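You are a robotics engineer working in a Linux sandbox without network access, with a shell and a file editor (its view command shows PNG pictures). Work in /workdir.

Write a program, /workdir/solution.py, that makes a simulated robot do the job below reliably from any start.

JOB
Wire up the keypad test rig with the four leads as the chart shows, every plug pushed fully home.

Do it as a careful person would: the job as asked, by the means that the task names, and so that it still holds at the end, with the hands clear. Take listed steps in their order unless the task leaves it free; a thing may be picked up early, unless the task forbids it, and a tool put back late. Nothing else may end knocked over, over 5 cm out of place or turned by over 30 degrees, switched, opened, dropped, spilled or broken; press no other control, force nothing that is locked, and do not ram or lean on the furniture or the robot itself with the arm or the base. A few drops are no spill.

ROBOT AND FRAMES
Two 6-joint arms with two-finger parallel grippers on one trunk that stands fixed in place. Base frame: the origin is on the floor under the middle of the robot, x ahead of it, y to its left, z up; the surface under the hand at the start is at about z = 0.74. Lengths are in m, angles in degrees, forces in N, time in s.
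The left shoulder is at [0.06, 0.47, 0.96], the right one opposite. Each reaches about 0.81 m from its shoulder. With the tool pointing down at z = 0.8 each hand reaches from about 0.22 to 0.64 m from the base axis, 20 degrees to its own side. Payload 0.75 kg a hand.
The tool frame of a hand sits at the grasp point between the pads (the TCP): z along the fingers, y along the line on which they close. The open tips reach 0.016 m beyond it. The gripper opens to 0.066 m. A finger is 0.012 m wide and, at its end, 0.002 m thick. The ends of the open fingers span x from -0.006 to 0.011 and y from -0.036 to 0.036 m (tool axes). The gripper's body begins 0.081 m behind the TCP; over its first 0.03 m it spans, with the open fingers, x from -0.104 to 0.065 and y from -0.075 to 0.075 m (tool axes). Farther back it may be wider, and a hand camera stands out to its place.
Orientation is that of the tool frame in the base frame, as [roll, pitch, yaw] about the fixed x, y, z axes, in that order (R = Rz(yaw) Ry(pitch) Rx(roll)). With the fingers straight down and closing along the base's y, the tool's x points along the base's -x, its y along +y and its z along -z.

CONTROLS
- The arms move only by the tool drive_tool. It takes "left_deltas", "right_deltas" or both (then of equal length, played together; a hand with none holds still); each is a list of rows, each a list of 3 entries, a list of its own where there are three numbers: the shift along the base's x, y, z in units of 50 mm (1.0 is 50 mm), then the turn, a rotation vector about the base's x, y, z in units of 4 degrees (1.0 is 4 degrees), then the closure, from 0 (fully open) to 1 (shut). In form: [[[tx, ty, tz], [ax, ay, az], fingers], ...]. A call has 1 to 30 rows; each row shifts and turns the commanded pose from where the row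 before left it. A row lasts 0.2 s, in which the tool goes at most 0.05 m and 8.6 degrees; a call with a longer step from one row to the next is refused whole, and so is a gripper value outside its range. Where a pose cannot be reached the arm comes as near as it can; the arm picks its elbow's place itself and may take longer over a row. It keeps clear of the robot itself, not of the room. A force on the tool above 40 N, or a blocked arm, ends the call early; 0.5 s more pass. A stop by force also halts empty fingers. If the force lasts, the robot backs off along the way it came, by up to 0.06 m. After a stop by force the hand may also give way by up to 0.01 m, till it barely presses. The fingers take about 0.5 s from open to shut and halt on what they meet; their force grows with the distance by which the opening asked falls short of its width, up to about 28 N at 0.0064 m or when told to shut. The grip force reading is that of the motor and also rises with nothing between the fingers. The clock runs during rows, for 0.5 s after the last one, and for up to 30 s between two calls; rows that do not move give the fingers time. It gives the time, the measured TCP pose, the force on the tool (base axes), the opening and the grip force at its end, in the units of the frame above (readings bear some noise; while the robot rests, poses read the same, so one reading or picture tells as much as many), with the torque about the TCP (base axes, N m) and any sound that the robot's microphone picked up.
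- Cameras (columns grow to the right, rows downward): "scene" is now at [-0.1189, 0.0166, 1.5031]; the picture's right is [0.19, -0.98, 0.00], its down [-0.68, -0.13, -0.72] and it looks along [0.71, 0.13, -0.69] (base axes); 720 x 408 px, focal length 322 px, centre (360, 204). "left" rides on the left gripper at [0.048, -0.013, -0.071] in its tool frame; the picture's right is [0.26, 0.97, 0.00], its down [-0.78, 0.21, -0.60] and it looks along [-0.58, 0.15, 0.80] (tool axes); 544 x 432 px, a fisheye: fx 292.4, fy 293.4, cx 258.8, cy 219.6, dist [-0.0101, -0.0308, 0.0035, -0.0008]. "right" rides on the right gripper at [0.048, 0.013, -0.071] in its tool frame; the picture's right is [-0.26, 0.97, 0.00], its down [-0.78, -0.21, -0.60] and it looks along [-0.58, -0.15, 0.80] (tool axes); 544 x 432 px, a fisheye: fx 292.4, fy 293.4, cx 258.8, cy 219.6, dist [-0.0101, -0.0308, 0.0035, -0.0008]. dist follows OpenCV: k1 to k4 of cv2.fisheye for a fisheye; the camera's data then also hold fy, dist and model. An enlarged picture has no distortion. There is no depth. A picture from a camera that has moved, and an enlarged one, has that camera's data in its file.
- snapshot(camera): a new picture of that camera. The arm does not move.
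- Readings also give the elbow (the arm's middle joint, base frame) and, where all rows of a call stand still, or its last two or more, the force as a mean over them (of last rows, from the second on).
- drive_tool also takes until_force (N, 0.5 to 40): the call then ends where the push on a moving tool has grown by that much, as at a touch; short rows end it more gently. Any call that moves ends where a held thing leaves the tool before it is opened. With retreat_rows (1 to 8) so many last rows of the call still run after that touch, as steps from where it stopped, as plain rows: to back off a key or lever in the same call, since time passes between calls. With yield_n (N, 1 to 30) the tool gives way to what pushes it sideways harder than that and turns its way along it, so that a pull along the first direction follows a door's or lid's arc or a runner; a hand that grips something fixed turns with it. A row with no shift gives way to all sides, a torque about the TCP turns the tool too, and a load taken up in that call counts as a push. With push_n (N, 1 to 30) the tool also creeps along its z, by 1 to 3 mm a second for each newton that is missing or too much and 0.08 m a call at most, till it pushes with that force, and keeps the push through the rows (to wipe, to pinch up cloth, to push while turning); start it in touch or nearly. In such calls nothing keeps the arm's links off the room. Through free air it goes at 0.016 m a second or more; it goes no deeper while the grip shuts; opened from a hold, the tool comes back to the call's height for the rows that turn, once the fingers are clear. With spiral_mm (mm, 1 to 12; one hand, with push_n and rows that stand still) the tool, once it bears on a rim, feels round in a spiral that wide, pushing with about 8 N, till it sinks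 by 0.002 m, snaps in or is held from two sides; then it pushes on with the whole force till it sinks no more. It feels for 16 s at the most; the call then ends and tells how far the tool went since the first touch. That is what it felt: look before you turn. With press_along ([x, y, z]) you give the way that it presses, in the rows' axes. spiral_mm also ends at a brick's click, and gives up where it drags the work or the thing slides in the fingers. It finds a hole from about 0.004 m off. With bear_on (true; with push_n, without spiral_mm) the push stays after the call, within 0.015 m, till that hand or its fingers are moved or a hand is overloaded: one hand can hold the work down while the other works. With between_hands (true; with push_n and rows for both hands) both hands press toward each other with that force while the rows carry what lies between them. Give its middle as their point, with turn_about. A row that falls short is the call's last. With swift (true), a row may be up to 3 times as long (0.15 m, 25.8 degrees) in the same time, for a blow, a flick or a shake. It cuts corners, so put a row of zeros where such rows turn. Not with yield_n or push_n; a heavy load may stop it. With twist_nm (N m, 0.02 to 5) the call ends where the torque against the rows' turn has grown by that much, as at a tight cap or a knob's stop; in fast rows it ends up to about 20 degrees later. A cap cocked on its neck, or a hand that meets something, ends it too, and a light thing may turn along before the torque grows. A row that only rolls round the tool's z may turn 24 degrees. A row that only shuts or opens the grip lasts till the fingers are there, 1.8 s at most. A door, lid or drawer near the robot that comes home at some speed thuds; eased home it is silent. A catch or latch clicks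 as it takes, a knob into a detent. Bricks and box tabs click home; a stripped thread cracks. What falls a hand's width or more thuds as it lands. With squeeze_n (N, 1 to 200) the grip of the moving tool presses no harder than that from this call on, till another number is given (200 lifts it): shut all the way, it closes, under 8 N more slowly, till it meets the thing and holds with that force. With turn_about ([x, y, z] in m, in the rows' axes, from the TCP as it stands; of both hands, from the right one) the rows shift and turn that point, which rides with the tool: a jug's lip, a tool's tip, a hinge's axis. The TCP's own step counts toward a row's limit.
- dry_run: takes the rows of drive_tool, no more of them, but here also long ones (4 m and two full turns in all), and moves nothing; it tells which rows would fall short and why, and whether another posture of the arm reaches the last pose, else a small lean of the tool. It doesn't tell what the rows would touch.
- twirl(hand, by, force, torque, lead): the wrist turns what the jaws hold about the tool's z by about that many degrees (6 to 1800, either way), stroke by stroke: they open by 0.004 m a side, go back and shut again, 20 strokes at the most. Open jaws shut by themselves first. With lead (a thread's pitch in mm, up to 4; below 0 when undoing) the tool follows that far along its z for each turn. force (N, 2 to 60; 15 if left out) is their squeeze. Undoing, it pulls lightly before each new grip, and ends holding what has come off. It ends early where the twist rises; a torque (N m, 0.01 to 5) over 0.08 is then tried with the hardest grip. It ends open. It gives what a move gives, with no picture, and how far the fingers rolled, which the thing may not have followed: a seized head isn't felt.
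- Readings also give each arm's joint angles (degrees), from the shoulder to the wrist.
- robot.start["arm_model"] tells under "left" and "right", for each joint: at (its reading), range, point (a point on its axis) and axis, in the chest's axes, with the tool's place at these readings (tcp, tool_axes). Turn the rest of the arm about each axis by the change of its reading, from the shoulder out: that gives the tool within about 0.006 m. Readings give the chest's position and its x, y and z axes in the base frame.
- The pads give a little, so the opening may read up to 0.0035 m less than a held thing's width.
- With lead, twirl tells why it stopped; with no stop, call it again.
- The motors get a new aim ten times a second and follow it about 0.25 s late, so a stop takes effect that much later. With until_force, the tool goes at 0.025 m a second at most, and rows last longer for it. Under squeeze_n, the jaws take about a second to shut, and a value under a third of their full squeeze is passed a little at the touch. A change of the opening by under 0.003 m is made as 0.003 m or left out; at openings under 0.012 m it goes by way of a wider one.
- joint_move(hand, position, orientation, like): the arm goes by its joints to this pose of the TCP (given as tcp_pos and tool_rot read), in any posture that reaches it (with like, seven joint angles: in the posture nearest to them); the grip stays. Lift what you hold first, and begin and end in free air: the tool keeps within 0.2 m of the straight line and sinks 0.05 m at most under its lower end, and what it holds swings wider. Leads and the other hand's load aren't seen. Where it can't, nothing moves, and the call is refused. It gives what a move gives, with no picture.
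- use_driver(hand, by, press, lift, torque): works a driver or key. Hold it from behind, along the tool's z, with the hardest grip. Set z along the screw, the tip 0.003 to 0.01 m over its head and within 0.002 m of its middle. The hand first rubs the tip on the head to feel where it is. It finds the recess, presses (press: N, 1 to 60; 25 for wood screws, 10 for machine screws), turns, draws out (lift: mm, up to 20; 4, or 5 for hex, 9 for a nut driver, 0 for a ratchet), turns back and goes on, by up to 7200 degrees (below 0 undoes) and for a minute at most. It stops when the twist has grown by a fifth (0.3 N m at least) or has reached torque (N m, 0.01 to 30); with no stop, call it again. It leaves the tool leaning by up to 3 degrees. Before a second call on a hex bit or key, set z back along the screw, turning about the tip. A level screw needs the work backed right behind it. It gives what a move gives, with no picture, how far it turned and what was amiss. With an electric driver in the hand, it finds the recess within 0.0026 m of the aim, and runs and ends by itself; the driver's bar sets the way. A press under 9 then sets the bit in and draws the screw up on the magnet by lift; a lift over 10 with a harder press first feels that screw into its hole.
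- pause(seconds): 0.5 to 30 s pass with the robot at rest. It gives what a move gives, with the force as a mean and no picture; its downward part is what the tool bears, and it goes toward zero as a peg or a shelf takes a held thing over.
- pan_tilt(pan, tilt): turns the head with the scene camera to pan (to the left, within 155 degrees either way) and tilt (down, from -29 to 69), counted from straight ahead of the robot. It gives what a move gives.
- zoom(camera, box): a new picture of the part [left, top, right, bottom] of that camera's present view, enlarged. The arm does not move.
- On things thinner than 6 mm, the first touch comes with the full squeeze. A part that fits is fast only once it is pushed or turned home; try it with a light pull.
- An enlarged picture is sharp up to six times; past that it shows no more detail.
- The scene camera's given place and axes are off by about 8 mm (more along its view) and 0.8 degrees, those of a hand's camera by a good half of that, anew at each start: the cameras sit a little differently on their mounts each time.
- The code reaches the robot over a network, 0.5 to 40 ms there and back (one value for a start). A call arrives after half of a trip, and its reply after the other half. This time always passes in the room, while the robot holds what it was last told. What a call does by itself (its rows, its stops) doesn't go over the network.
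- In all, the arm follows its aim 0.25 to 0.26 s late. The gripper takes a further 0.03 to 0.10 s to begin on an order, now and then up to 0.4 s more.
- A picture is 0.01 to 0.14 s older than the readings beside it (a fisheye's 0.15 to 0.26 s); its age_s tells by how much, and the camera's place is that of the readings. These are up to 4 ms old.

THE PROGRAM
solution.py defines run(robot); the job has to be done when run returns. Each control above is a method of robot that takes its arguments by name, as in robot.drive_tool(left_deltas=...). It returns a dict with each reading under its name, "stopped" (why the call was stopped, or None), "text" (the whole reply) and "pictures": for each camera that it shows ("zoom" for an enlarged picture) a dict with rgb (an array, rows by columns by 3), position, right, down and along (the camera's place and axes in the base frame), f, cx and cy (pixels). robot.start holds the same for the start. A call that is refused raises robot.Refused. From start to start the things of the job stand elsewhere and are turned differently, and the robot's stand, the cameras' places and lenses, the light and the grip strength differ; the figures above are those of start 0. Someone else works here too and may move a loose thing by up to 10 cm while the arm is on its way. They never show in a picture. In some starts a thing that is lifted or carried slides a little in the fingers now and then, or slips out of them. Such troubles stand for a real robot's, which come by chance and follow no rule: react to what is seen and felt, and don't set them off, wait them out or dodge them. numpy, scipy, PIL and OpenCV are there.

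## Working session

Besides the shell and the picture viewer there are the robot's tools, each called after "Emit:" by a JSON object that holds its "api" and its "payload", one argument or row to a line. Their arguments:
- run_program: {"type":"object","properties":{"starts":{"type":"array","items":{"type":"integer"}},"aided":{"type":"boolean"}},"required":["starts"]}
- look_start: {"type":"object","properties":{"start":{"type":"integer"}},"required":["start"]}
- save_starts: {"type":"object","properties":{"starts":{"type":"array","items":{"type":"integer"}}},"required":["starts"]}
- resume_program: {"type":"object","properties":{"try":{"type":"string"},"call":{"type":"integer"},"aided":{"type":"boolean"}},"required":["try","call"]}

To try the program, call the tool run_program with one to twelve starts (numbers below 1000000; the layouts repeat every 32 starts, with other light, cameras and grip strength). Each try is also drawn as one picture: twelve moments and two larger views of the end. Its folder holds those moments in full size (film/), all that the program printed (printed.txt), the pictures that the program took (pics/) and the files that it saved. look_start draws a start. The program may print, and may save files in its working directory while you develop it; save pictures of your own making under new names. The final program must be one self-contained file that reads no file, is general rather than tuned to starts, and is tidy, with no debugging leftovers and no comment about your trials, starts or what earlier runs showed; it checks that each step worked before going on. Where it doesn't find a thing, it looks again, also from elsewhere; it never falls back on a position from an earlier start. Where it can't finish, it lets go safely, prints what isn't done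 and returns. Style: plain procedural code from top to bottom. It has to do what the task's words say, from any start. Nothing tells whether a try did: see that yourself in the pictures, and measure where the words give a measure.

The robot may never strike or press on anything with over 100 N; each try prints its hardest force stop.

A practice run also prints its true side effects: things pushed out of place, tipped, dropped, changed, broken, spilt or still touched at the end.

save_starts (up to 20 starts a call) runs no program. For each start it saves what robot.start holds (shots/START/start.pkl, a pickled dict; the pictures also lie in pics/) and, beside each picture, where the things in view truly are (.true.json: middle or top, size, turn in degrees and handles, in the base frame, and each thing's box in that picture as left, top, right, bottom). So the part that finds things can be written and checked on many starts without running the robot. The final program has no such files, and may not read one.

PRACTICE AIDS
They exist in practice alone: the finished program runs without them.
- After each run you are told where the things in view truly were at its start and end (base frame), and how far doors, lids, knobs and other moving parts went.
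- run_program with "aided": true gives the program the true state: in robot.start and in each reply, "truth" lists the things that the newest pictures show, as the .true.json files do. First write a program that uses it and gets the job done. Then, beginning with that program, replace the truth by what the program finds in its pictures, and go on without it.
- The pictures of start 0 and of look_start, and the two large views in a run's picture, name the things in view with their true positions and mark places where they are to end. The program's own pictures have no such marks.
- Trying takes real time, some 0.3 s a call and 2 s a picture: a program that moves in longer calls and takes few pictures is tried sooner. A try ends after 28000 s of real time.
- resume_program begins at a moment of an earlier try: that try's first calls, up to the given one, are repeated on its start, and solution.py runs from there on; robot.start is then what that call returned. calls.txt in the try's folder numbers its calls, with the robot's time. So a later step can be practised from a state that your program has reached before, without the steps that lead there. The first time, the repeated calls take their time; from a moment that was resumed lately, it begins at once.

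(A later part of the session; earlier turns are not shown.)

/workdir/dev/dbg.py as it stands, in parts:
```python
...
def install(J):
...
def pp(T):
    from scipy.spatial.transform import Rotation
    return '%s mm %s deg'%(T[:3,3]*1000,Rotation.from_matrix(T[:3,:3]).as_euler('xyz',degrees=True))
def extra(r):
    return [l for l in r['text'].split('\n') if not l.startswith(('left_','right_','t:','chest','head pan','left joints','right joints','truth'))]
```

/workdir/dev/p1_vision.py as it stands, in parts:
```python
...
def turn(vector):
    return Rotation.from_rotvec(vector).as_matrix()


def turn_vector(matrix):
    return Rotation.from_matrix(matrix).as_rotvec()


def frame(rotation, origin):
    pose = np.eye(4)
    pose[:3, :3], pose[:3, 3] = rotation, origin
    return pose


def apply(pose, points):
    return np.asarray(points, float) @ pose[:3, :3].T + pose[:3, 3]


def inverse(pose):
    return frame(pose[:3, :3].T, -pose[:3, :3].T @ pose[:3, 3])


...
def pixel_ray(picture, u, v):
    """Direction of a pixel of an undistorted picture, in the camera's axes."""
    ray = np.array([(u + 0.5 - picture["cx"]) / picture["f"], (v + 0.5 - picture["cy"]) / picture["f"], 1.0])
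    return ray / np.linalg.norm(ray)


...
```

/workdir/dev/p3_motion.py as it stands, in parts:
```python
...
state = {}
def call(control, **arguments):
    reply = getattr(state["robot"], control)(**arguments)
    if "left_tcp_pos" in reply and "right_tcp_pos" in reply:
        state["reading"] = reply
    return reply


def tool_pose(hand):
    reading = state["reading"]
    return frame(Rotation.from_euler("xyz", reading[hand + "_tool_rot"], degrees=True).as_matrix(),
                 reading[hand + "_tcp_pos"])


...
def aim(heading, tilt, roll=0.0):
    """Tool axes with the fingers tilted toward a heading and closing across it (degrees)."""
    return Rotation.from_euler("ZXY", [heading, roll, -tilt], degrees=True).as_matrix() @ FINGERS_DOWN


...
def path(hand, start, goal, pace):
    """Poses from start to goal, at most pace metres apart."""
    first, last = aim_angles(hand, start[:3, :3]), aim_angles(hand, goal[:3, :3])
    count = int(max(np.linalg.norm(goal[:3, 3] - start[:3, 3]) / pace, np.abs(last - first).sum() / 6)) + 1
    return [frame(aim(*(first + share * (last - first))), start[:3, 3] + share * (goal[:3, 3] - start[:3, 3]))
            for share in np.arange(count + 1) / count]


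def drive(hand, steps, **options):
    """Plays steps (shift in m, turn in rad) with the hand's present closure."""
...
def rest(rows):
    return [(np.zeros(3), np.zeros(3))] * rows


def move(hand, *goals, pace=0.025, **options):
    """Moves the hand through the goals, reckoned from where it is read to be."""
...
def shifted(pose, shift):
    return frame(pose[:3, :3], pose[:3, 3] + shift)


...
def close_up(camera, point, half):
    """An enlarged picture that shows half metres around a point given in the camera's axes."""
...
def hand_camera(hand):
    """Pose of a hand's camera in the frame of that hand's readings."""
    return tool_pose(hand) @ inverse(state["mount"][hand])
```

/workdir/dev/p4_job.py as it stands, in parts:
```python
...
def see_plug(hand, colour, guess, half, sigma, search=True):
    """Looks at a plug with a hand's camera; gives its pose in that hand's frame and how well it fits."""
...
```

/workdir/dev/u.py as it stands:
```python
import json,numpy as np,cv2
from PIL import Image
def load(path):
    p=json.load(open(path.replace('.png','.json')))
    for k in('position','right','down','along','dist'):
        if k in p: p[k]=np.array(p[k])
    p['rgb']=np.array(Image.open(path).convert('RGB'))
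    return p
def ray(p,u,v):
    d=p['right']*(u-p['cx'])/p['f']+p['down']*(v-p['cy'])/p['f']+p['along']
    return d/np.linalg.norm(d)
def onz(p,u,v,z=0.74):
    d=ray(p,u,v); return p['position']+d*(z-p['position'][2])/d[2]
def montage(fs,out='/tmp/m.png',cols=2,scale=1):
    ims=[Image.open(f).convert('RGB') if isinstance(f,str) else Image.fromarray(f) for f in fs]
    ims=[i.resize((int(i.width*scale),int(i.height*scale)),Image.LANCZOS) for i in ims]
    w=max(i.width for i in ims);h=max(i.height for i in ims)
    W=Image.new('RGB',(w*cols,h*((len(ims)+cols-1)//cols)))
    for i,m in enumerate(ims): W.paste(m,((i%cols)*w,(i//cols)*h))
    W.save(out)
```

```bash
cd /workdir; cat > solution.py <<'E'
import sys,pickle; sys.path.insert(0,'/workdir/dev')
import p4_job as J
from p4_job import *
import dbg; from dbg import pp,extra
def run(robot):
    debug=dbg.install(J)
    s,rig,held=pickle.load(open('/workdir/runs/010_start0/state.pkl','rb'))
    state.update(s);state['robot']=robot;state['reading']=robot.start
    h='left';c='blue';sock='A';S=state['sockets'][sock]
    def st(tag): r=state['reading'];debug(tag,pp(tool_pose(h)),r[h+'_contact_force'],r[h+'_finger_gap'],r[h+'_gripper_force'],extra(r))
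    call('snapshot',camera='left')
    def at(back,up=0,left=0): return rig@frame(np.eye(3),S+[-back-PLUGS[c]['pin'],left,up])@inverse(held)
    move(h,at(.038));st('near')
    call('snapshot',camera='left')
    p=call('snapshot',camera='scene')
    close_up('scene',apply(inverse(state['scene'])@rig,S+[-.02,0,0]),.06)
    state['closure']['right']=0
    for pos,head,tilt in (([.36,.06,.84],60,50),([.40,.02,.88],70,40)):
        r=call('dry_run',right_deltas=[[((np.array(pos)-tool_pose('right')[:3,3])/.05).tolist(),(np.degrees(turn_vector(aim(head,tilt)@tool_pose('right')[:3,:3].T))/4).tolist(),0]]);print(r['text'][:300])
    move('right',frame(aim(0,0),[.28,-.1,1.0]),frame(aim(40,60),[.36,.04,.88]));print(pp(tool_pose('right')))
    call('snapshot',camera='right')
    close_up('right',apply(inverse(hand_camera('right'))@rig,S+[-.02,0,0]),.06)
    move(h,at(.038,0,-.252));st('rows')
    call('snapshot',camera='left')
E
```

```text
(no output)
```

Emit:
{"api": "resume_program", "payload": {
  "try": "010_start0",
  "call": 32
}}

```text
start 0: the program ran to its end; ended at 44 s after 12 calls; force stops 0; side effects: tr blue lead a is still touched; picture: runs/011_start0/film.png
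truly, at the start (base frame, m): red lead middle [0.485, 0.048, 0.743]; red plug middle [0.476, 0.23, 0.746], turned 3.0 degrees; red plug middle [0.493, -0.133, 0.746], turned -177.0 degrees; yellow lead middle [0.424, 0.209, 0.743]; yellow plug middle [0.448, 0.446, 0.746], turned -6.0 degrees; yellow plug middle [0.4, -0.028, 0.746], turned 175.0 degrees; green lead middle [0.333, 0.155, 0.743]; green plug middle [0.33, 0.394, 0.746], turned 1.0 degrees; green plug middle [0.336, -0.084, 0.746], turned -179.0 degrees; blue lead middle [0.388, 0.122, 0.742]; blue plug middle [0.386, 0.395, 0.746], turned 0.0 degrees; blue plug middle [0.39, -0.151, 0.746], turned -179.0 degrees
truly, at the end (base frame, m): red lead middle [0.485, 0.048, 0.743]; red plug middle [0.476, 0.23, 0.746], turned 3.0 degrees; red plug middle [0.493, -0.133, 0.746], turned -177.0 degrees; yellow lead middle [0.424, 0.209, 0.743]; yellow plug middle [0.448, 0.446, 0.746], turned -6.0 degrees; yellow plug middle [0.4, -0.028, 0.746], turned 175.0 degrees; green lead middle [0.32, 0.154, 0.743]; green plug middle [0.329, 0.392, 0.746], turned -8.0 degrees; blue lead middle [0.363, 0.134, 0.748]; blue plug middle [0.477, 0.154, 0.773], turned -86.0 degrees; wiring chart middle [0.811, 0.099, 0.99], turned -90.0 degrees
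  34.5  near [475.1 390.7 794.7] mm [180.   27.1 180. ] deg [-0.5, 0.7, 3.4] 0.01 27.80 []
right hand would fall short: row 1 (row 1: the arm can't take that pose from this posture; short by 0.016 m and 3.0 degrees; another posture of the arm reaches the last pose)
every row is in reach
[357.3  40.1 876.6] mm [-179.3   59.8 -138.7] deg
  44.0  rows [469.8 141.3 786.6] mm [179.4  26.4 179.6] deg [-8.5, 7.7, 3.1] 0.01 27.90 []
```

```bash
cd /workdir/dev; ls ../runs/011_start0/pics; python -c "
from u import *
import glob
fs=sorted(glob.glob('../runs/011_start0/pics/*.png'))[-7:]
print(fs)
montage([f for f in fs[1:]],cols=3)"
```

```text
039_left.json
039_left.png
041_left.json
041_left.png
042_scene.json
042_scene.png
043_zoom.json
043_zoom.png
048_right.json
048_right.png
049_zoom.json
049_zoom.png
051_left.json
051_left.png
['../runs/011_start0/pics/039_left.png', '../runs/011_start0/pics/041_left.png', '../runs/011_start0/pics/042_scene.png', '../runs/011_start0/pics/043_zoom.png', '../runs/011_start0/pics/048_right.png', '../runs/011_start0/pics/049_zoom.png', '../runs/011_start0/pics/051_left.png']
```

View /tmp/m.png

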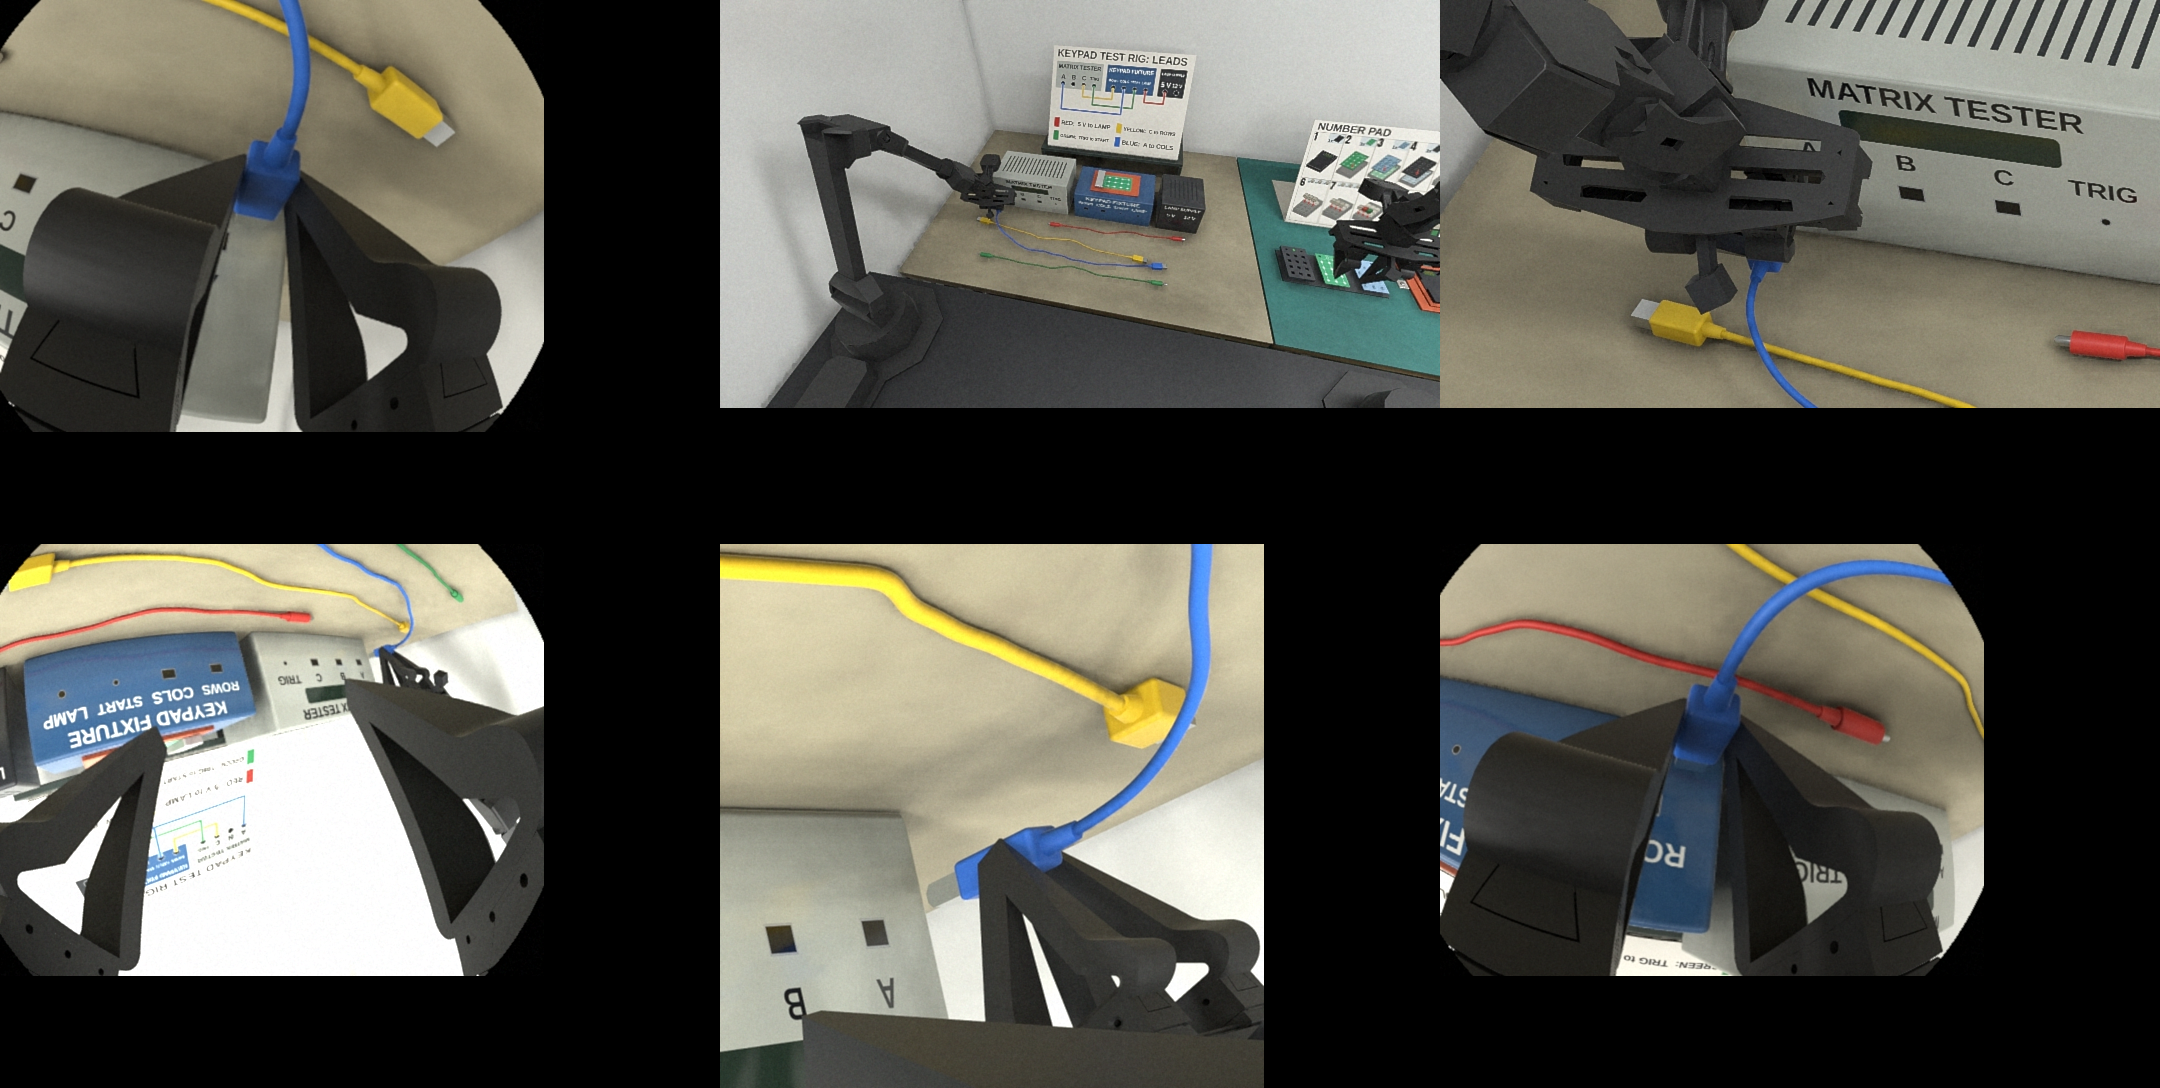

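```bash
cd /workdir; ls shots/0/pics; head -c 1500 shots/0/pics/000_scene.true.json; python - <<'E'
import pickle
S=pickle.load(open('/workdir/shots/0/start.pkl','rb'))
print(S.keys())
E
```

```text
000_left.json
000_left.png
000_left.true.json
000_right.json
000_right.png
000_right.true.json
000_scene.json
000_scene.png
000_scene.true.json
{"time_s": 0.0, "things": [{"name": "red lead", "centre": [0.485, 0.048, 0.743], "corners": [[0.477, 0.208, 0.746], [0.492, -0.111, 0.746], [0.492, -0.111, 0.746], [0.477, 0.208, 0.746]], "top_z": 0.746, "box": [337, 238, 443, 250]}, {"name": "red plug", "centre": [0.476, 0.23, 0.746], "size": [0.012, 0.012, 0.048], "yaw": 3.0, "tilt": 90, "foot_top_z": [0.74, 0.752], "box": [322, 235, 337, 240]}, {"name": "red plug", "centre": [0.493, -0.133, 0.746], "size": [0.012, 0.012, 0.048], "yaw": -177.0, "tilt": 90, "foot_top_z": [0.74, 0.752], "box": [443, 247, 460, 252]}, {"name": "yellow lead", "centre": [0.424, 0.209, 0.743], "corners": [[0.402, -0.005, 0.746], [0.402, -0.005, 0.746], [0.445, 0.423, 0.746], [0.445, 0.423, 0.746]], "top_z": 0.746, "box": [266, 236, 404, 270]}, {"name": "yellow plug", "centre": [0.448, 0.446, 0.746], "size": [0.016, 0.013, 0.051], "yaw": -6.0, "tilt": 90, "foot_top_z": [0.74, 0.753], "box": [250, 231, 266, 239]}, {"name": "yellow plug", "centre": [0.4, -0.028, 0.746], "size": [0.016, 0.013, 0.051], "yaw": 175.0, "tilt": 90, "foot_top_z": [0.74, 0.753], "box": [404, 267, 423, 275]}, {"name": "green lead", "centre": [0.333, 0.155, 0.743], "corners": [[0.33, 0.37, 0.746], [0.335, -0.06, 0.746], [0.335, -0.06, 0.746], [0.33, 0.37, 0.746]], "top_z": 0.746, "box": [268, 270, 423, 294]}, {"name": "green plug", "centre": [0.33, 0.394, 0.746], "size": [0.012, 0.012, 0.052], "yaw": 1.0, "tilt": 90, "foot_top_z": [0.74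, 0.752], "box": [250, 267, 268, 273]}, {dict_keys(['stopped', 'text', 't', 'left_tcp_pos', 'left_tool_rot', 'left_contact_force', 'left_moment', 'left_finger_gap', 'left_gripper_force', 'left_joint angles', 'left_elbow', 'right_tcp_pos', 'right_tool_rot', 'right_contact_force', 'right_moment', 'right_finger_gap', 'right_gripper_force', 'right_joint angles', 'right_elbow', 'chest position', 'chest axes', 'head pan, tilt', 'pictures', 'arm_model'])
```

```bash
cd /workdir; cat > dev/exp.py <<'E'
import pickle
import p4_job as J
from p4_job import *
import dbg; from dbg import pp,extra
debug=dbg.install(J)
def st(h,tag): r=state['reading'];debug(tag,pp(tool_pose(h)),r[h+'_contact_force'],'%.4f'%r[h+'_finger_gap'],r[h+'_gripper_force'],r['stopped'],extra(r))
def tplug(cam,c,near):
    r=call('snapshot',camera=cam)
    T=r['truth'];T=T['things'] if isinstance(T,dict) else T
    t=min([t for t in T if t['name']==c+' plug'],key=lambda t:np.linalg.norm(np.array(t['centre'])-near))
    return np.array(t['centre']),t.get('yaw'),t.get('tilt')
def resume(robot,f):
    o=pickle.load(open(f,'rb'));state.update(o[0]);state['robot']=robot;state['reading']=robot.start
    return o[1:]
def save(*a,f='state.pkl'): pickle.dump(({k:v for k,v in state.items() if k!='robot'},*a),open(f,'wb'))
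E
cat > solution.py <<'E'
import sys; sys.path.insert(0,'/workdir/dev')
from exp import *
def run(robot):
    rig,held=resume(robot,'/workdir/runs/010_start0/state.pkl')
    h='left';c='blue'
    def tr(): t=tplug(h,c,tool_pose(h)[:3,3]);print('   true',t[0]*1000,t[1:]);return t
    def servo(goal,n=4):
        for i in range(n):
            p,yaw,tilt=tr()
            P=tool_pose(h)@held
            N=frame(turn([0,0,np.radians(-90-yaw)])@P[:3,:3],P[:3,3]+goal-p)
            move(h,N@inverse(held),pace=.01);st(h,'servo')
    servo(np.array([.485,.392,.781]),3);tr()
    see_plug(h,c,tool_pose(h)@held,.035,[.06,.06,.05,.005,.002,.005],False)
    drive(h,[([.002,0,0],[0,0,0])]*12,until_force=8);st(h,'touch');tr()
    see_plug(h,c,tool_pose(h)@held,.035,[.06,.06,.05,.005,.002,.005],False)
    drive(h,rest(5),push_n=25,spiral_mm=4,press_along=[1,0,0]);st(h,'spiral');tr()
    see_plug(h,c,tool_pose(h)@held,.035,[.06,.06,.05,.005,.002,.005],False)
    print(state['reading']['text'][-600:])
    move('right',frame(aim(0,0),[.28,-.1,1.0]),frame(aim(40,60),[.40,.04,.86]))
    close_up('right',apply(inverse(hand_camera('right'))@rig,state['sockets']['A']+[-.02,0,0]),.06)
E
```

```text
(no output)
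```

Emit:
{"api": "resume_program", "payload": {
  "try": "010_start0",
  "call": 32,
  "aided": true
}}

```text
start 0: the program ran to its end; ended at 57 s after 16 calls; force stops 1, the hardest at 40 N; side effects: tr blue lead a is still touched; picture: runs/012_start0/film.png
truly, at the start (base frame, m): red lead middle [0.485, 0.048, 0.743]; red plug middle [0.476, 0.23, 0.746], turned 3.0 degrees; red plug middle [0.493, -0.133, 0.746], turned -177.0 degrees; yellow lead middle [0.424, 0.209, 0.743]; yellow plug middle [0.448, 0.446, 0.746], turned -6.0 degrees; yellow plug middle [0.4, -0.028, 0.746], turned 175.0 degrees; green lead middle [0.333, 0.155, 0.743]; green plug middle [0.33, 0.394, 0.746], turned 1.0 degrees; green plug middle [0.336, -0.084, 0.746], turned -179.0 degrees; blue lead middle [0.388, 0.122, 0.742]; blue plug middle [0.386, 0.395, 0.746], turned 0.0 degrees; blue plug middle [0.39, -0.151, 0.746], turned -179.0 degrees
truly, at the end (base frame, m): red lead middle [0.485, 0.048, 0.743]; red plug middle [0.476, 0.23, 0.746], turned 3.0 degrees; red plug middle [0.493, -0.133, 0.746], turned -177.0 degrees; yellow lead middle [0.424, 0.209, 0.743]; yellow plug middle [0.448, 0.446, 0.746], turned -6.0 degrees; yellow plug middle [0.4, -0.028, 0.746], turned 175.0 degrees; green lead middle [0.333, 0.155, 0.743]; green plug middle [0.33, 0.394, 0.746], turned 1.0 degrees; green plug middle [0.336, -0.084, 0.746], turned -179.0 degrees; blue lead middle [0.388, 0.189, 0.753]; blue plug middle [0.5, 0.392, 0.779], turned -90.0 degrees; wiring chart middle [0.811, 0.099, 0.99], turned -90.0 degrees
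   true [467. 398. 782.] (-86.0, 85)
  34.7  servo [480.7 383.4 793.8] mm [-179.2   23.5  175.9] deg [-8.9, 0.8, 1.8] 0.0150 27.80 None []
   true [486. 391. 780.] (-90.0, 86)
  35.6  servo [481.2 383.8 793.8] mm [-179.2   23.5  175.9] deg [-3.0, -0.4, -0.8] 0.0150 28.20 None []
   true [486. 392. 780.] (-90.0, 86)
  36.5  servo [481.  384.  794.1] mm [-179.2   23.4  175.9] deg [0.1, -1.5, -2.7] 0.0150 28.10 None []
   true [486. 392. 780.] (-90.0, 86)
  36.5 #001 plug blue 0.81
  38.0  touch [484.4 384.6 795.1] mm [-179.3   23.5  175.8] deg [6.2, -1.0, 0.2] 0.0150 27.60 stopped in row 4 (left hand): the force on the tool changed by as much as was asked; the commanded pose now lies on the row's line, as far along as the tool got ["stopped in row 4 (left hand): the force on the tool changed by as much as was asked; the commanded pose now lies on the row's line, as far along as the tool got"]
   true [489. 393. 782.] (-90.0, 86)
  38.0 #002 plug blue 0.81
  50.1  spiral [496.6 385.7 792.3] mm [180.   17.6 175.7] deg [0.9, -0.4, -0.3] 0.0150 27.80 stopped in row 5 (left hand): the force on the tool passed its limit at 40 N (the readings are from after the stop); the commanded pose is now the measured one ['the left tool went since the first touch: [0.0012, 0.0001, 0.0006]', 'stops so far: 1, the hardest at 40 N', 'stopped in row 5 (left hand): the force on the tool passed its limit at 40 N (the readings are from after the stop); the commanded pose is now the measured one']
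   true [500. 392. 779.] (-90.0, 79)
  50.1 #003 plug blue 0.83
p: 0.04
right_gripper_force: 0.0
right_joint angles: [23.5, -25.9, 0.0, 125.0, 0.9, 80.5, 23.5]
right_elbow: [-0.011, -0.501, 1.2562]
left joints allow a turn about the tool's z of: [190.0, -160.0]
the left tool went since the first touch: [0.0012, 0.0001, 0.0006]
chest position: [0.0001, 0.0001, 0.96]
chest axes: [[1.0, -0.0001, 0.0], [0.0001, 1.0, 0.0], [0.0, 0.0, 1.0]]
head pan, tilt: [12.0, 46.0]
stops so far: 1, the hardest at 40 N
stopped in row 5 (left hand): the force on the tool passed its limit at 40 N (the readings are from after the stop); the commanded pose is now the measured one
```

```bash
cd /workdir/dev; python -c "
from u import *
import glob
fs=sorted(glob.glob('../runs/012_start0/d*.jpg'))+sorted(glob.glob('../runs/012_start0/pics/*.png'))[-1:]
montage(fs,cols=2)"
```

```text
(no output)
```

View /tmp/m.png

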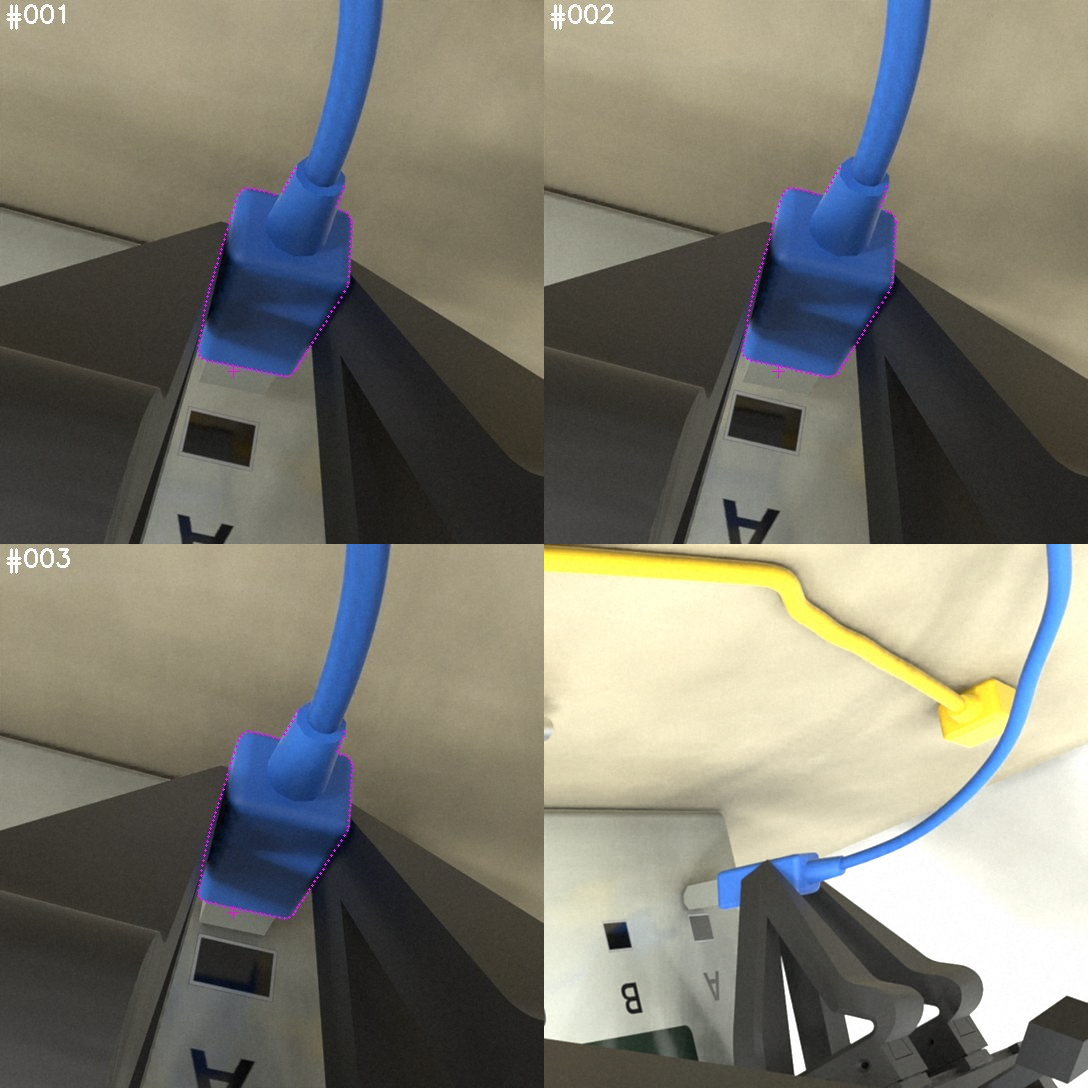

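```bash
cd /workdir/dev; cat > t.py <<'E'
from p4_job import *
import pickle
np.set_printoptions(precision=2,suppress=True)
for n,(c,tilt),uv in ((1,([486,392,780],86),[(190,409),(257,420),(251,467),(181,455)]),(2,([489,393,782],86),[(733-544,393),(804-544,402),(799-544,451),(725-544,441)]),(3,([500,392,779],79),[(198,936-544),(276,946-544),(271,997-544),(190,988-544)])):
    p,what,pose,_,_=pickle.load(open('../runs/012_start0/d%03d.pkl'%n,'rb'))
    R=turn([0,np.radians(90-tilt),0]);P=frame(R,np.array(c)/1000+R@[.0125,0,0])
    cam=P@inverse(pose)
    print('tip',apply(P,[.013,0,0])*1000,'cam',cam[:3,3]*1000)
    for X in (.525,.527):
      pts=[]
      for u,v in uv:
        d=cam[:3,:3]@pixel_ray(p,u,v);pts.append(cam[:3,3]+d*(X-cam[0,3])/d[0])
      pts=np.array(pts)*1000;print(pts.mean(0),np.linalg.norm(pts-np.roll(pts,1,0),axis=1))
E
python t.py
```

```text
tip [511.44 392.   778.22] cam [408.65 378.01 841.77]
[525.   393.09 785.28] [ 9.99 13.59 10.26 13.62]
[527.   393.35 784.31] [10.16 13.82 10.43 13.86]
tip [514.44 393.   780.22] cam [411.56 379.66 843.78]
[525.   393.34 785.33] [10.35 14.18 10.68 14.15]
[527.   393.58 784.3 ] [10.53 14.43 10.87 14.4 ]
tip [525.03 392.   774.13] cam [429.87 377.77 849.28]
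[525.   393.38 785.76] [10.71 14.23 10.73 13.93]
[527.   393.71 784.42] [10.94 14.53 10.96 14.22]
```

```bash
cd /workdir; cat >> dev/exp.py <<'E'
def true_pose(h,c):
    p,yaw,tilt=tplug(h,c,tool_pose(h)[:3,3])
    R=turn([0,0,np.radians(yaw+90)])@turn([0,np.radians(90-tilt),0])
    L=PLUGS[c]['pin'];P=frame(R,p+R@[(L+.038)/2-L,0,0])
    print('   true tip',apply(P,[L,0,0])*1000,'yaw',yaw+90,'tilt',tilt)
    return P
E
cat > solution.py <<'E'
import sys; sys.path.insert(0,'/workdir/dev')
from exp import *
def run(robot):
    rig,held=resume(robot,'/workdir/runs/010_start0/state.pkl')
    h='left';c='blue'
    def servo(goal,n=4):
        for i in range(n):
            T=true_pose(h,c)
            P=tool_pose(h)@held
            D=frame(np.eye(3),goal-[.013,0,0])@inverse(T)
            move(h,frame(D[:3,:3]@P[:3,:3],P[:3,3]+goal-[.013,0,0]-T[:3,3])@inverse(held),pace=.01);st(h,'servo')
    servo(np.array([.515,.3933,.7852]),4);true_pose(h,c)
    see_plug(h,c,tool_pose(h)@held,.035,[.06,.06,.05,.005,.002,.005],False)
    save(rig,held)
    for i in range(9):
        drive(h,[([.0025,0,0],[0,0,0])]*2+rest(2));st(h,'step');true_pose(h,c)
        if state['reading'][h+'_contact_force'][0]<-32: break
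    see_plug(h,c,tool_pose(h)@held,.035,[.06,.06,.05,.005,.002,.005],False)
    move('right',frame(aim(0,0),[.28,-.1,1.0]),frame(aim(40,60),[.40,.04,.86]))
    close_up('right',apply(inverse(hand_camera('right'))@rig,state['sockets']['A']+[-.02,0,0]),.06)
E
```

```text
(no output)
```

Emit:
{"api": "resume_program", "payload": {
  "try": "010_start0",
  "call": 32,
  "aided": true
}}

```text
start 0: the program ran to its end; ended at 54 s after 27 calls; force stops 0; side effects: tr blue lead a is still touched; picture: runs/013_start0/film.png
truly, at the start (base frame, m): red lead middle [0.485, 0.048, 0.743]; red plug middle [0.476, 0.23, 0.746], turned 3.0 degrees; red plug middle [0.493, -0.133, 0.746], turned -177.0 degrees; yellow lead middle [0.424, 0.209, 0.743]; yellow plug middle [0.448, 0.446, 0.746], turned -6.0 degrees; yellow plug middle [0.4, -0.028, 0.746], turned 175.0 degrees; green lead middle [0.333, 0.155, 0.743]; green plug middle [0.33, 0.394, 0.746], turned 1.0 degrees; green plug middle [0.336, -0.084, 0.746], turned -179.0 degrees; blue lead middle [0.388, 0.122, 0.742]; blue plug middle [0.386, 0.395, 0.746], turned 0.0 degrees; blue plug middle [0.39, -0.151, 0.746], turned -179.0 degrees
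truly, at the end (base frame, m): red lead middle [0.485, 0.048, 0.743]; red plug middle [0.476, 0.23, 0.746], turned 3.0 degrees; red plug middle [0.493, -0.133, 0.746], turned -177.0 degrees; yellow lead middle [0.424, 0.209, 0.743]; yellow plug middle [0.448, 0.446, 0.746], turned -6.0 degrees; yellow plug middle [0.4, -0.028, 0.746], turned 175.0 degrees; green lead middle [0.333, 0.155, 0.743]; green plug middle [0.33, 0.394, 0.746], turned 1.0 degrees; green plug middle [0.336, -0.084, 0.746], turned -179.0 degrees; blue lead middle [0.392, 0.189, 0.749]; blue plug middle [0.508, 0.393, 0.783], turned -89.0 degrees; wiring chart middle [0.811, 0.099, 0.99], turned -90.0 degrees
   true tip [492.34 399.77 779.78] yaw 4.0 tilt 85
  34.9  servo [484.  384.3 797.5] mm [-180.    28.2  175.4] deg [-6.4, 2.1, 4.1] 0.0150 27.80 None []
   true tip [515.5 394.  784. ] yaw 0.0 tilt 90
  35.8  servo [484.4 384.3 797.7] mm [-179.9   28.2  175.5] deg [-6.4, 3.2, 3.1] 0.0150 28.20 None []
   true tip [516.5  394.   784.45] yaw 0.0 tilt 91
  36.7  servo [482.  384.4 797.1] mm [-179.9   26.9  175.8] deg [-5.4, 2.1, -0.7] 0.0150 28.10 None []
   true tip [513.5  394.   782.55] yaw 0.0 tilt 89
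  37.7  servo [485.3 384.4 798.7] mm [180.   27.9 175.6] deg [2.9, 0.1, -0.3] 0.0150 27.60 None []
   true tip [516.5 395.  785. ] yaw 0.0 tilt 90
  37.7 #001 plug blue 0.84
  39.1  step [488.9 383.4 801.5] mm [-179.7   28.2  176.1] deg [-7.4, 1.3, 1.4] 0.0150 27.90 None []
   true tip [520.5 393.  788. ] yaw 0.0 tilt 90
  40.4  step [493.5 382.  802.1] mm [-179.7   28.2  175.8] deg [-8.9, 2.3, 3.2] 0.0150 28.30 None []
   true tip [525.5 392.  789. ] yaw 0.0 tilt 90
  41.8  step [495.7 383.4 799.5] mm [-179.9   27.6  175.7] deg [-11.3, 2.2, 2.2] 0.0150 27.80 None []
   true tip [527.48 393.   785.11] yaw 0.0 tilt 88
  43.1  step [497.4 384.  799.4] mm [180.   27.2 175.7] deg [-17.9, 3.0, 5.8] 0.0150 27.80 None []
   true tip [528.48 393.   785.11] yaw 0.0 tilt 88
  44.4  step [501.6 384.  798.6] mm [180.   27.  175.8] deg [-21.7, 2.9, 8.9] 0.0150 28.50 None []
   true tip [532.5  393.   784.55] yaw 0.0 tilt 89
  45.8  step [503.  384.4 797.5] mm [179.8  26.4 175.8] deg [-27.4, 3.8, 11.8] 0.0150 27.70 None []
   true tip [533.5  393.   785.45] yaw 0.0 tilt 91
  47.1  step [504.4 384.4 795.6] mm [179.6  25.7 175.6] deg [-32.5, 4.5, 15.4] 0.0152 28.20 None []
   true tip [533.4  393.44 785.22] yaw 1.0 tilt 95
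  47.1 #002 plug blue 0.85
```

```bash
cd /workdir/dev; python -c "
from u import *
import glob
fs=sorted(glob.glob('../runs/013_start0/d*.jpg'))+sorted(glob.glob('../runs/013_start0/pics/*.png'))[-1:]
montage(fs,cols=3)"
```

```text
(no output)
```

View /tmp/m.png

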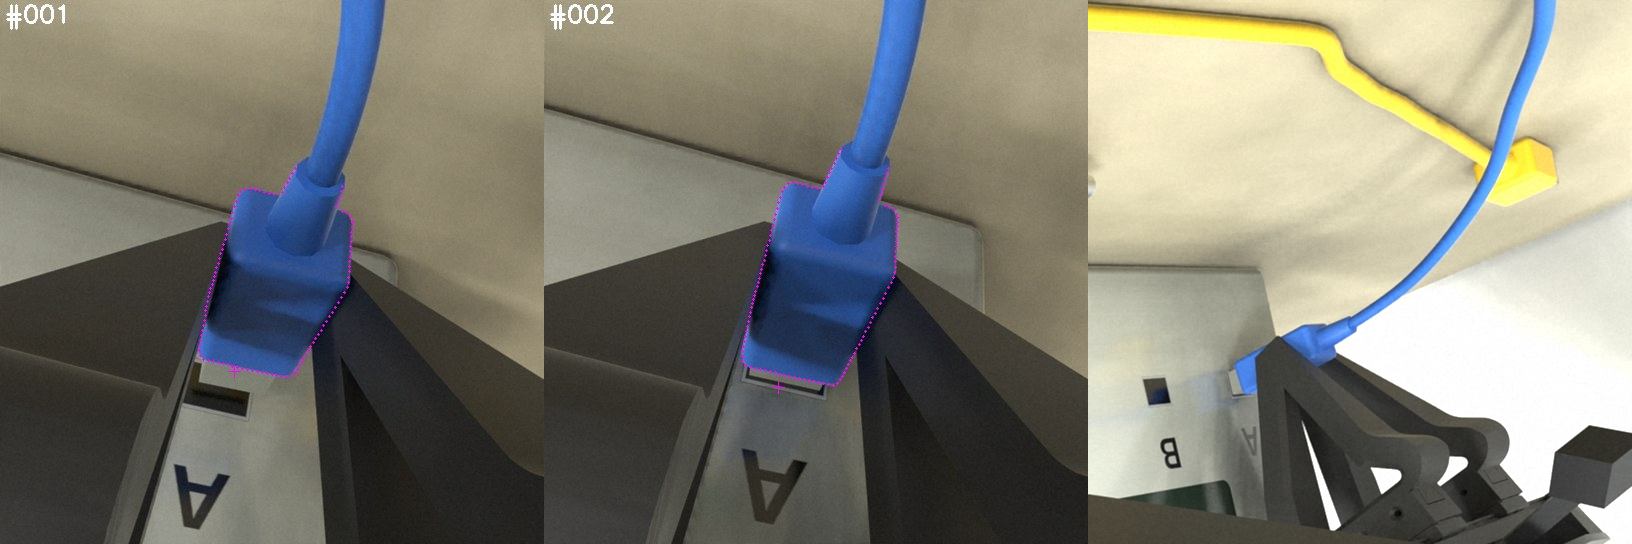

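```bash
cd /workdir; cut -c1-80 runs/013_start0/calls.txt | tail -29; cat > solution.py <<'E'
import sys; sys.path.insert(0,'/workdir/dev')
from exp import *
def run(robot):
    rig,held=resume(robot,'/workdir/runs/013_start0/state.pkl')
    h='left';c='blue'
    true_pose(h,c)
    for n in (10,16,22,28):
        drive(h,rest(15),push_n=n,press_along=[1,0,0],yield_n=2);st(h,'push%d'%n);true_pose(h,c)
        see_plug(h,c,tool_pose(h)@held,.035,[.06,.06,.05,.005,.002,.005],False)
    move('right',frame(aim(0,0),[.28,-.1,1.0]),frame(aim(40,60),[.40,.04,.86]))
    close_up('right',apply(inverse(hand_camera('right'))@rig,state['sockets']['A']+[-.02,0,0]),.06)
E
```

```text
31 32.3 s zoom
32 33.5 s drive_tool
33 33.5 s snapshot
34 34.9 s drive_tool
35 34.9 s snapshot
36 35.8 s drive_tool
37 35.8 s snapshot
38 36.7 s drive_tool
39 36.7 s snapshot
40 37.7 s drive_tool
41 37.7 s snapshot
42 37.7 s zoom
43 39.1 s drive_tool
44 39.1 s snapshot
45 40.4 s drive_tool
46 40.4 s snapshot
47 41.8 s drive_tool
48 41.8 s snapshot
49 43.1 s drive_tool
50 43.1 s snapshot
51 44.4 s drive_tool
52 44.4 s snapshot
53 45.8 s drive_tool
54 45.8 s snapshot
55 47.1 s drive_tool
56 47.1 s snapshot
57 47.1 s zoom
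58 53.7 s drive_tool
59 53.7 s zoom
```

Emit:
{"api": "resume_program", "payload": {
  "try": "013_start0",
  "call": 47,
  "aided": true
}}

```text
start 0: the program ran to its end; ended at 59 s after 15 calls; force stops 2, the hardest at 40 N; side effects: tr blue lead a is still touched; picture: runs/014_start0/film.png
truly, at the start (base frame, m): red lead middle [0.485, 0.048, 0.743]; red plug middle [0.476, 0.23, 0.746], turned 3.0 degrees; red plug middle [0.493, -0.133, 0.746], turned -177.0 degrees; yellow lead middle [0.424, 0.209, 0.743]; yellow plug middle [0.448, 0.446, 0.746], turned -6.0 degrees; yellow plug middle [0.4, -0.028, 0.746], turned 175.0 degrees; green lead middle [0.333, 0.155, 0.743]; green plug middle [0.33, 0.394, 0.746], turned 1.0 degrees; green plug middle [0.336, -0.084, 0.746], turned -179.0 degrees; blue lead middle [0.388, 0.122, 0.742]; blue plug middle [0.386, 0.395, 0.746], turned 0.0 degrees; blue plug middle [0.39, -0.151, 0.746], turned -179.0 degrees
truly, at the end (base frame, m): red lead middle [0.485, 0.048, 0.743]; red plug middle [0.476, 0.23, 0.746], turned 3.0 degrees; red plug middle [0.493, -0.133, 0.746], turned -177.0 degrees; yellow lead middle [0.424, 0.209, 0.743]; yellow plug middle [0.448, 0.446, 0.746], turned -6.0 degrees; yellow plug middle [0.4, -0.028, 0.746], turned 175.0 degrees; green lead middle [0.333, 0.155, 0.743]; green plug middle [0.33, 0.394, 0.746], turned 1.0 degrees; green plug middle [0.336, -0.084, 0.746], turned -179.0 degrees; blue lead middle [0.394, 0.191, 0.748]; blue plug middle [0.512, 0.393, 0.783], turned -90.0 degrees; wiring chart middle [0.811, 0.099, 0.99], turned -90.0 degrees
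   true tip [527.48 393.   785.11] yaw 0.0 tilt 88
  45.3  push10 [499.6 384.3 799.4] mm [179.8  26.4 175.6] deg [-20.9, 2.3, 5.3] 0.0150 27.90 None []
   true tip [530.48 393.   785.11] yaw 0.0 tilt 88
  45.3 #001 plug blue 0.84
  48.9  push16 [502.9 385.  799. ] mm [179.5  25.  175.5] deg [-30.9, 5.1, 7.9] 0.0150 27.90 None []
   true tip [533.48 393.   785.11] yaw 0.0 tilt 88
  48.9 #002 plug blue 0.79
  50.8  push22 [508.6 385.  797.7] mm [179.3  24.1 175.5] deg [2.7, -0.6, 2.7] 0.0150 27.90 stopped in row 7 (left hand): the force on the tool passed its limit at 40 N (the readings are from after the stop); the commanded pose is now the measured one ['heard: snap', 'stops so far: 1, the hardest at 40 N', 'stopped in row 7 (left hand): the force on the tool passed its limit at 40 N (the readings are from after the stop); the commanded pose is now the measured one']
   true tip [538.5  393.   785.45] yaw 0.0 tilt 91
  50.8 #003 plug blue 0.81
  52.4  push28 [510.3 385.5 794.9] mm [178.9  21.2 175.3] deg [3.7, -1.2, 3.9] 0.0150 28.20 stopped in row 5 (left hand): the force on the tool passed its limit at 40 N (the readings are from after the stop); the commanded pose is now the measured one ['stops so far: 2, the hardest at 40 N', 'stopped in row 5 (left hand): the force on the tool passed its limit at 40 N (the readings are from after the stop); the commanded pose is now the measured one']
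   true tip [537.4  393.   785.22] yaw 0.0 tilt 95
  52.4 #004 plug blue 0.74
```

```bash
cd /workdir/dev; python -c "
from u import *
import glob
fs=sorted(glob.glob('../runs/014_start0/d*.jpg'))[1:]+sorted(glob.glob('../runs/014_start0/pics/*.png'))[-1:]
montage(fs,cols=2)"; cut -c1-80 ../runs/014_start0/calls.txt | tail -16
```

```text
47 41.8 s drive_tool
48 41.8 s snapshot
49 45.3 s drive_tool
50 45.3 s snapshot
51 45.3 s zoom
52 48.9 s drive_tool
53 48.9 s snapshot
54 48.9 s zoom
55 50.8 s drive_tool
56 50.8 s snapshot
57 50.9 s zoom
58 52.4 s drive_tool
59 52.4 s snapshot
60 52.4 s zoom
61 59.0 s drive_tool
62 59.0 s zoom
```

View /tmp/m.png

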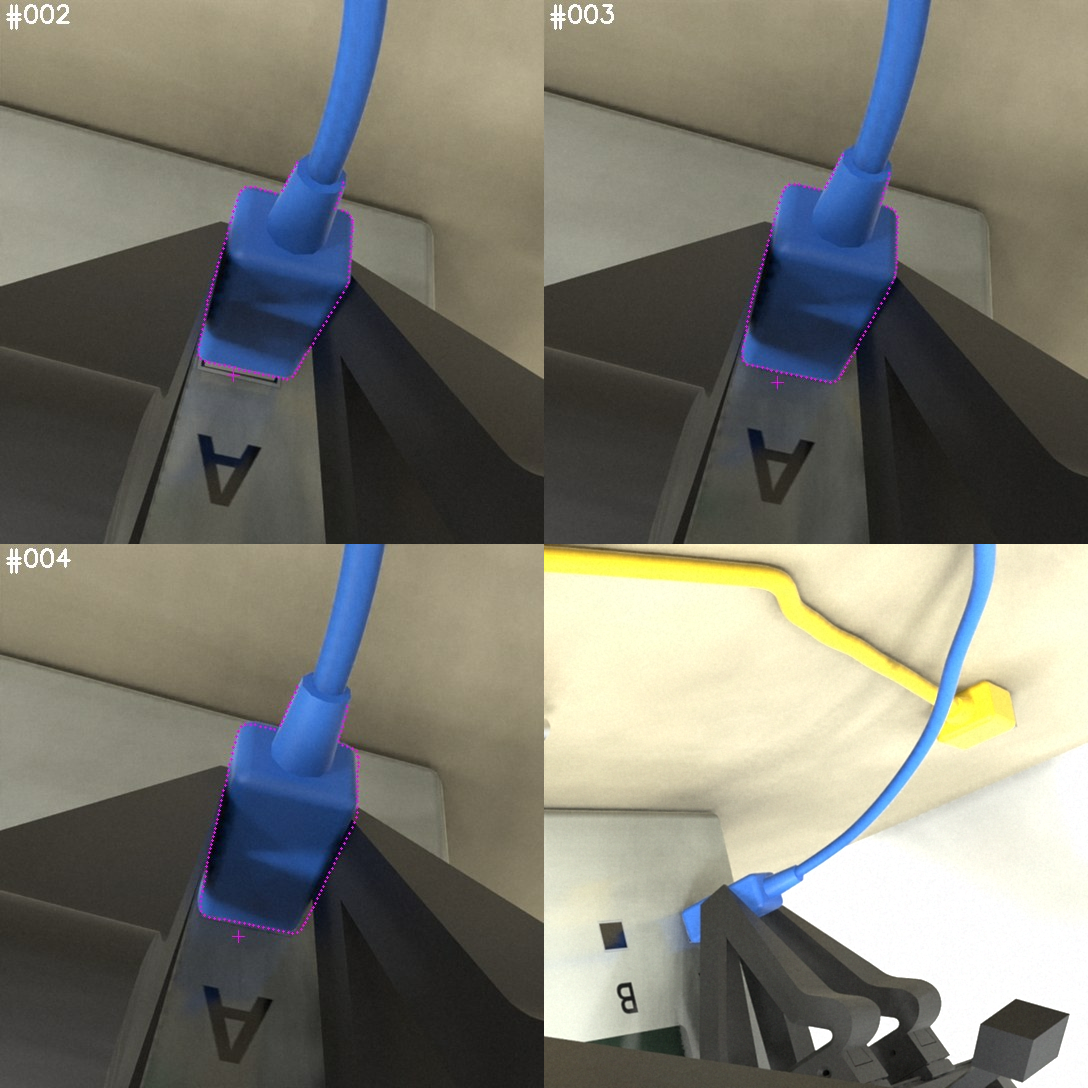

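```bash
cd /workdir; cat > solution.py <<'E'
import sys; sys.path.insert(0,'/workdir/dev')
from exp import *
def run(robot):
    rig,held=resume(robot,'/workdir/runs/013_start0/state.pkl')
    h='left';c='blue'
    T=true_pose(h,c)
    W=tool_pose(h)@held@inverse(T)   # true -> read
    sock=np.array([.5255,.3932,.7852])
    def tip(): return (apply(inverse(W)@tool_pose(h)@held,[.013,0,0])-sock)*1000
    def go(p,**k): move(h,W@frame(np.eye(3),sock+p-[.013,0,0])@inverse(held),**k)
    for dy,dz in ((2.5,0),(-2.5,0),(0,4),(0,-4),(4,3),(-4,-3),(0,0)):
        o=np.array([0,dy,dz])/1000
        print('== offset',dy,dz)
        go(o+[-.03,0,0],pace=.01)
        for b in (.02,.012,.007,.004): go(o+[-b,0,0],pace=.004);print('  read tip',tip())
        true_pose(h,c)
        drive(h,rest(12),push_n=5,press_along=[1,0,0]);st(h,'push');print('  read tip',tip());T=true_pose(h,c)
        t=state['reading']['t']
        drive(h,rest(3),push_n=10,press_along=[1,0,0],spiral_mm=5);st(h,'spiral %.1f'%(state['reading']['t']-t));print('  read tip',tip());true_pose(h,c)
        P=tool_pose(h);move(h,shifted(P,[-.03,0,0]),pace=.005)
E
```

```text
(no output)
```

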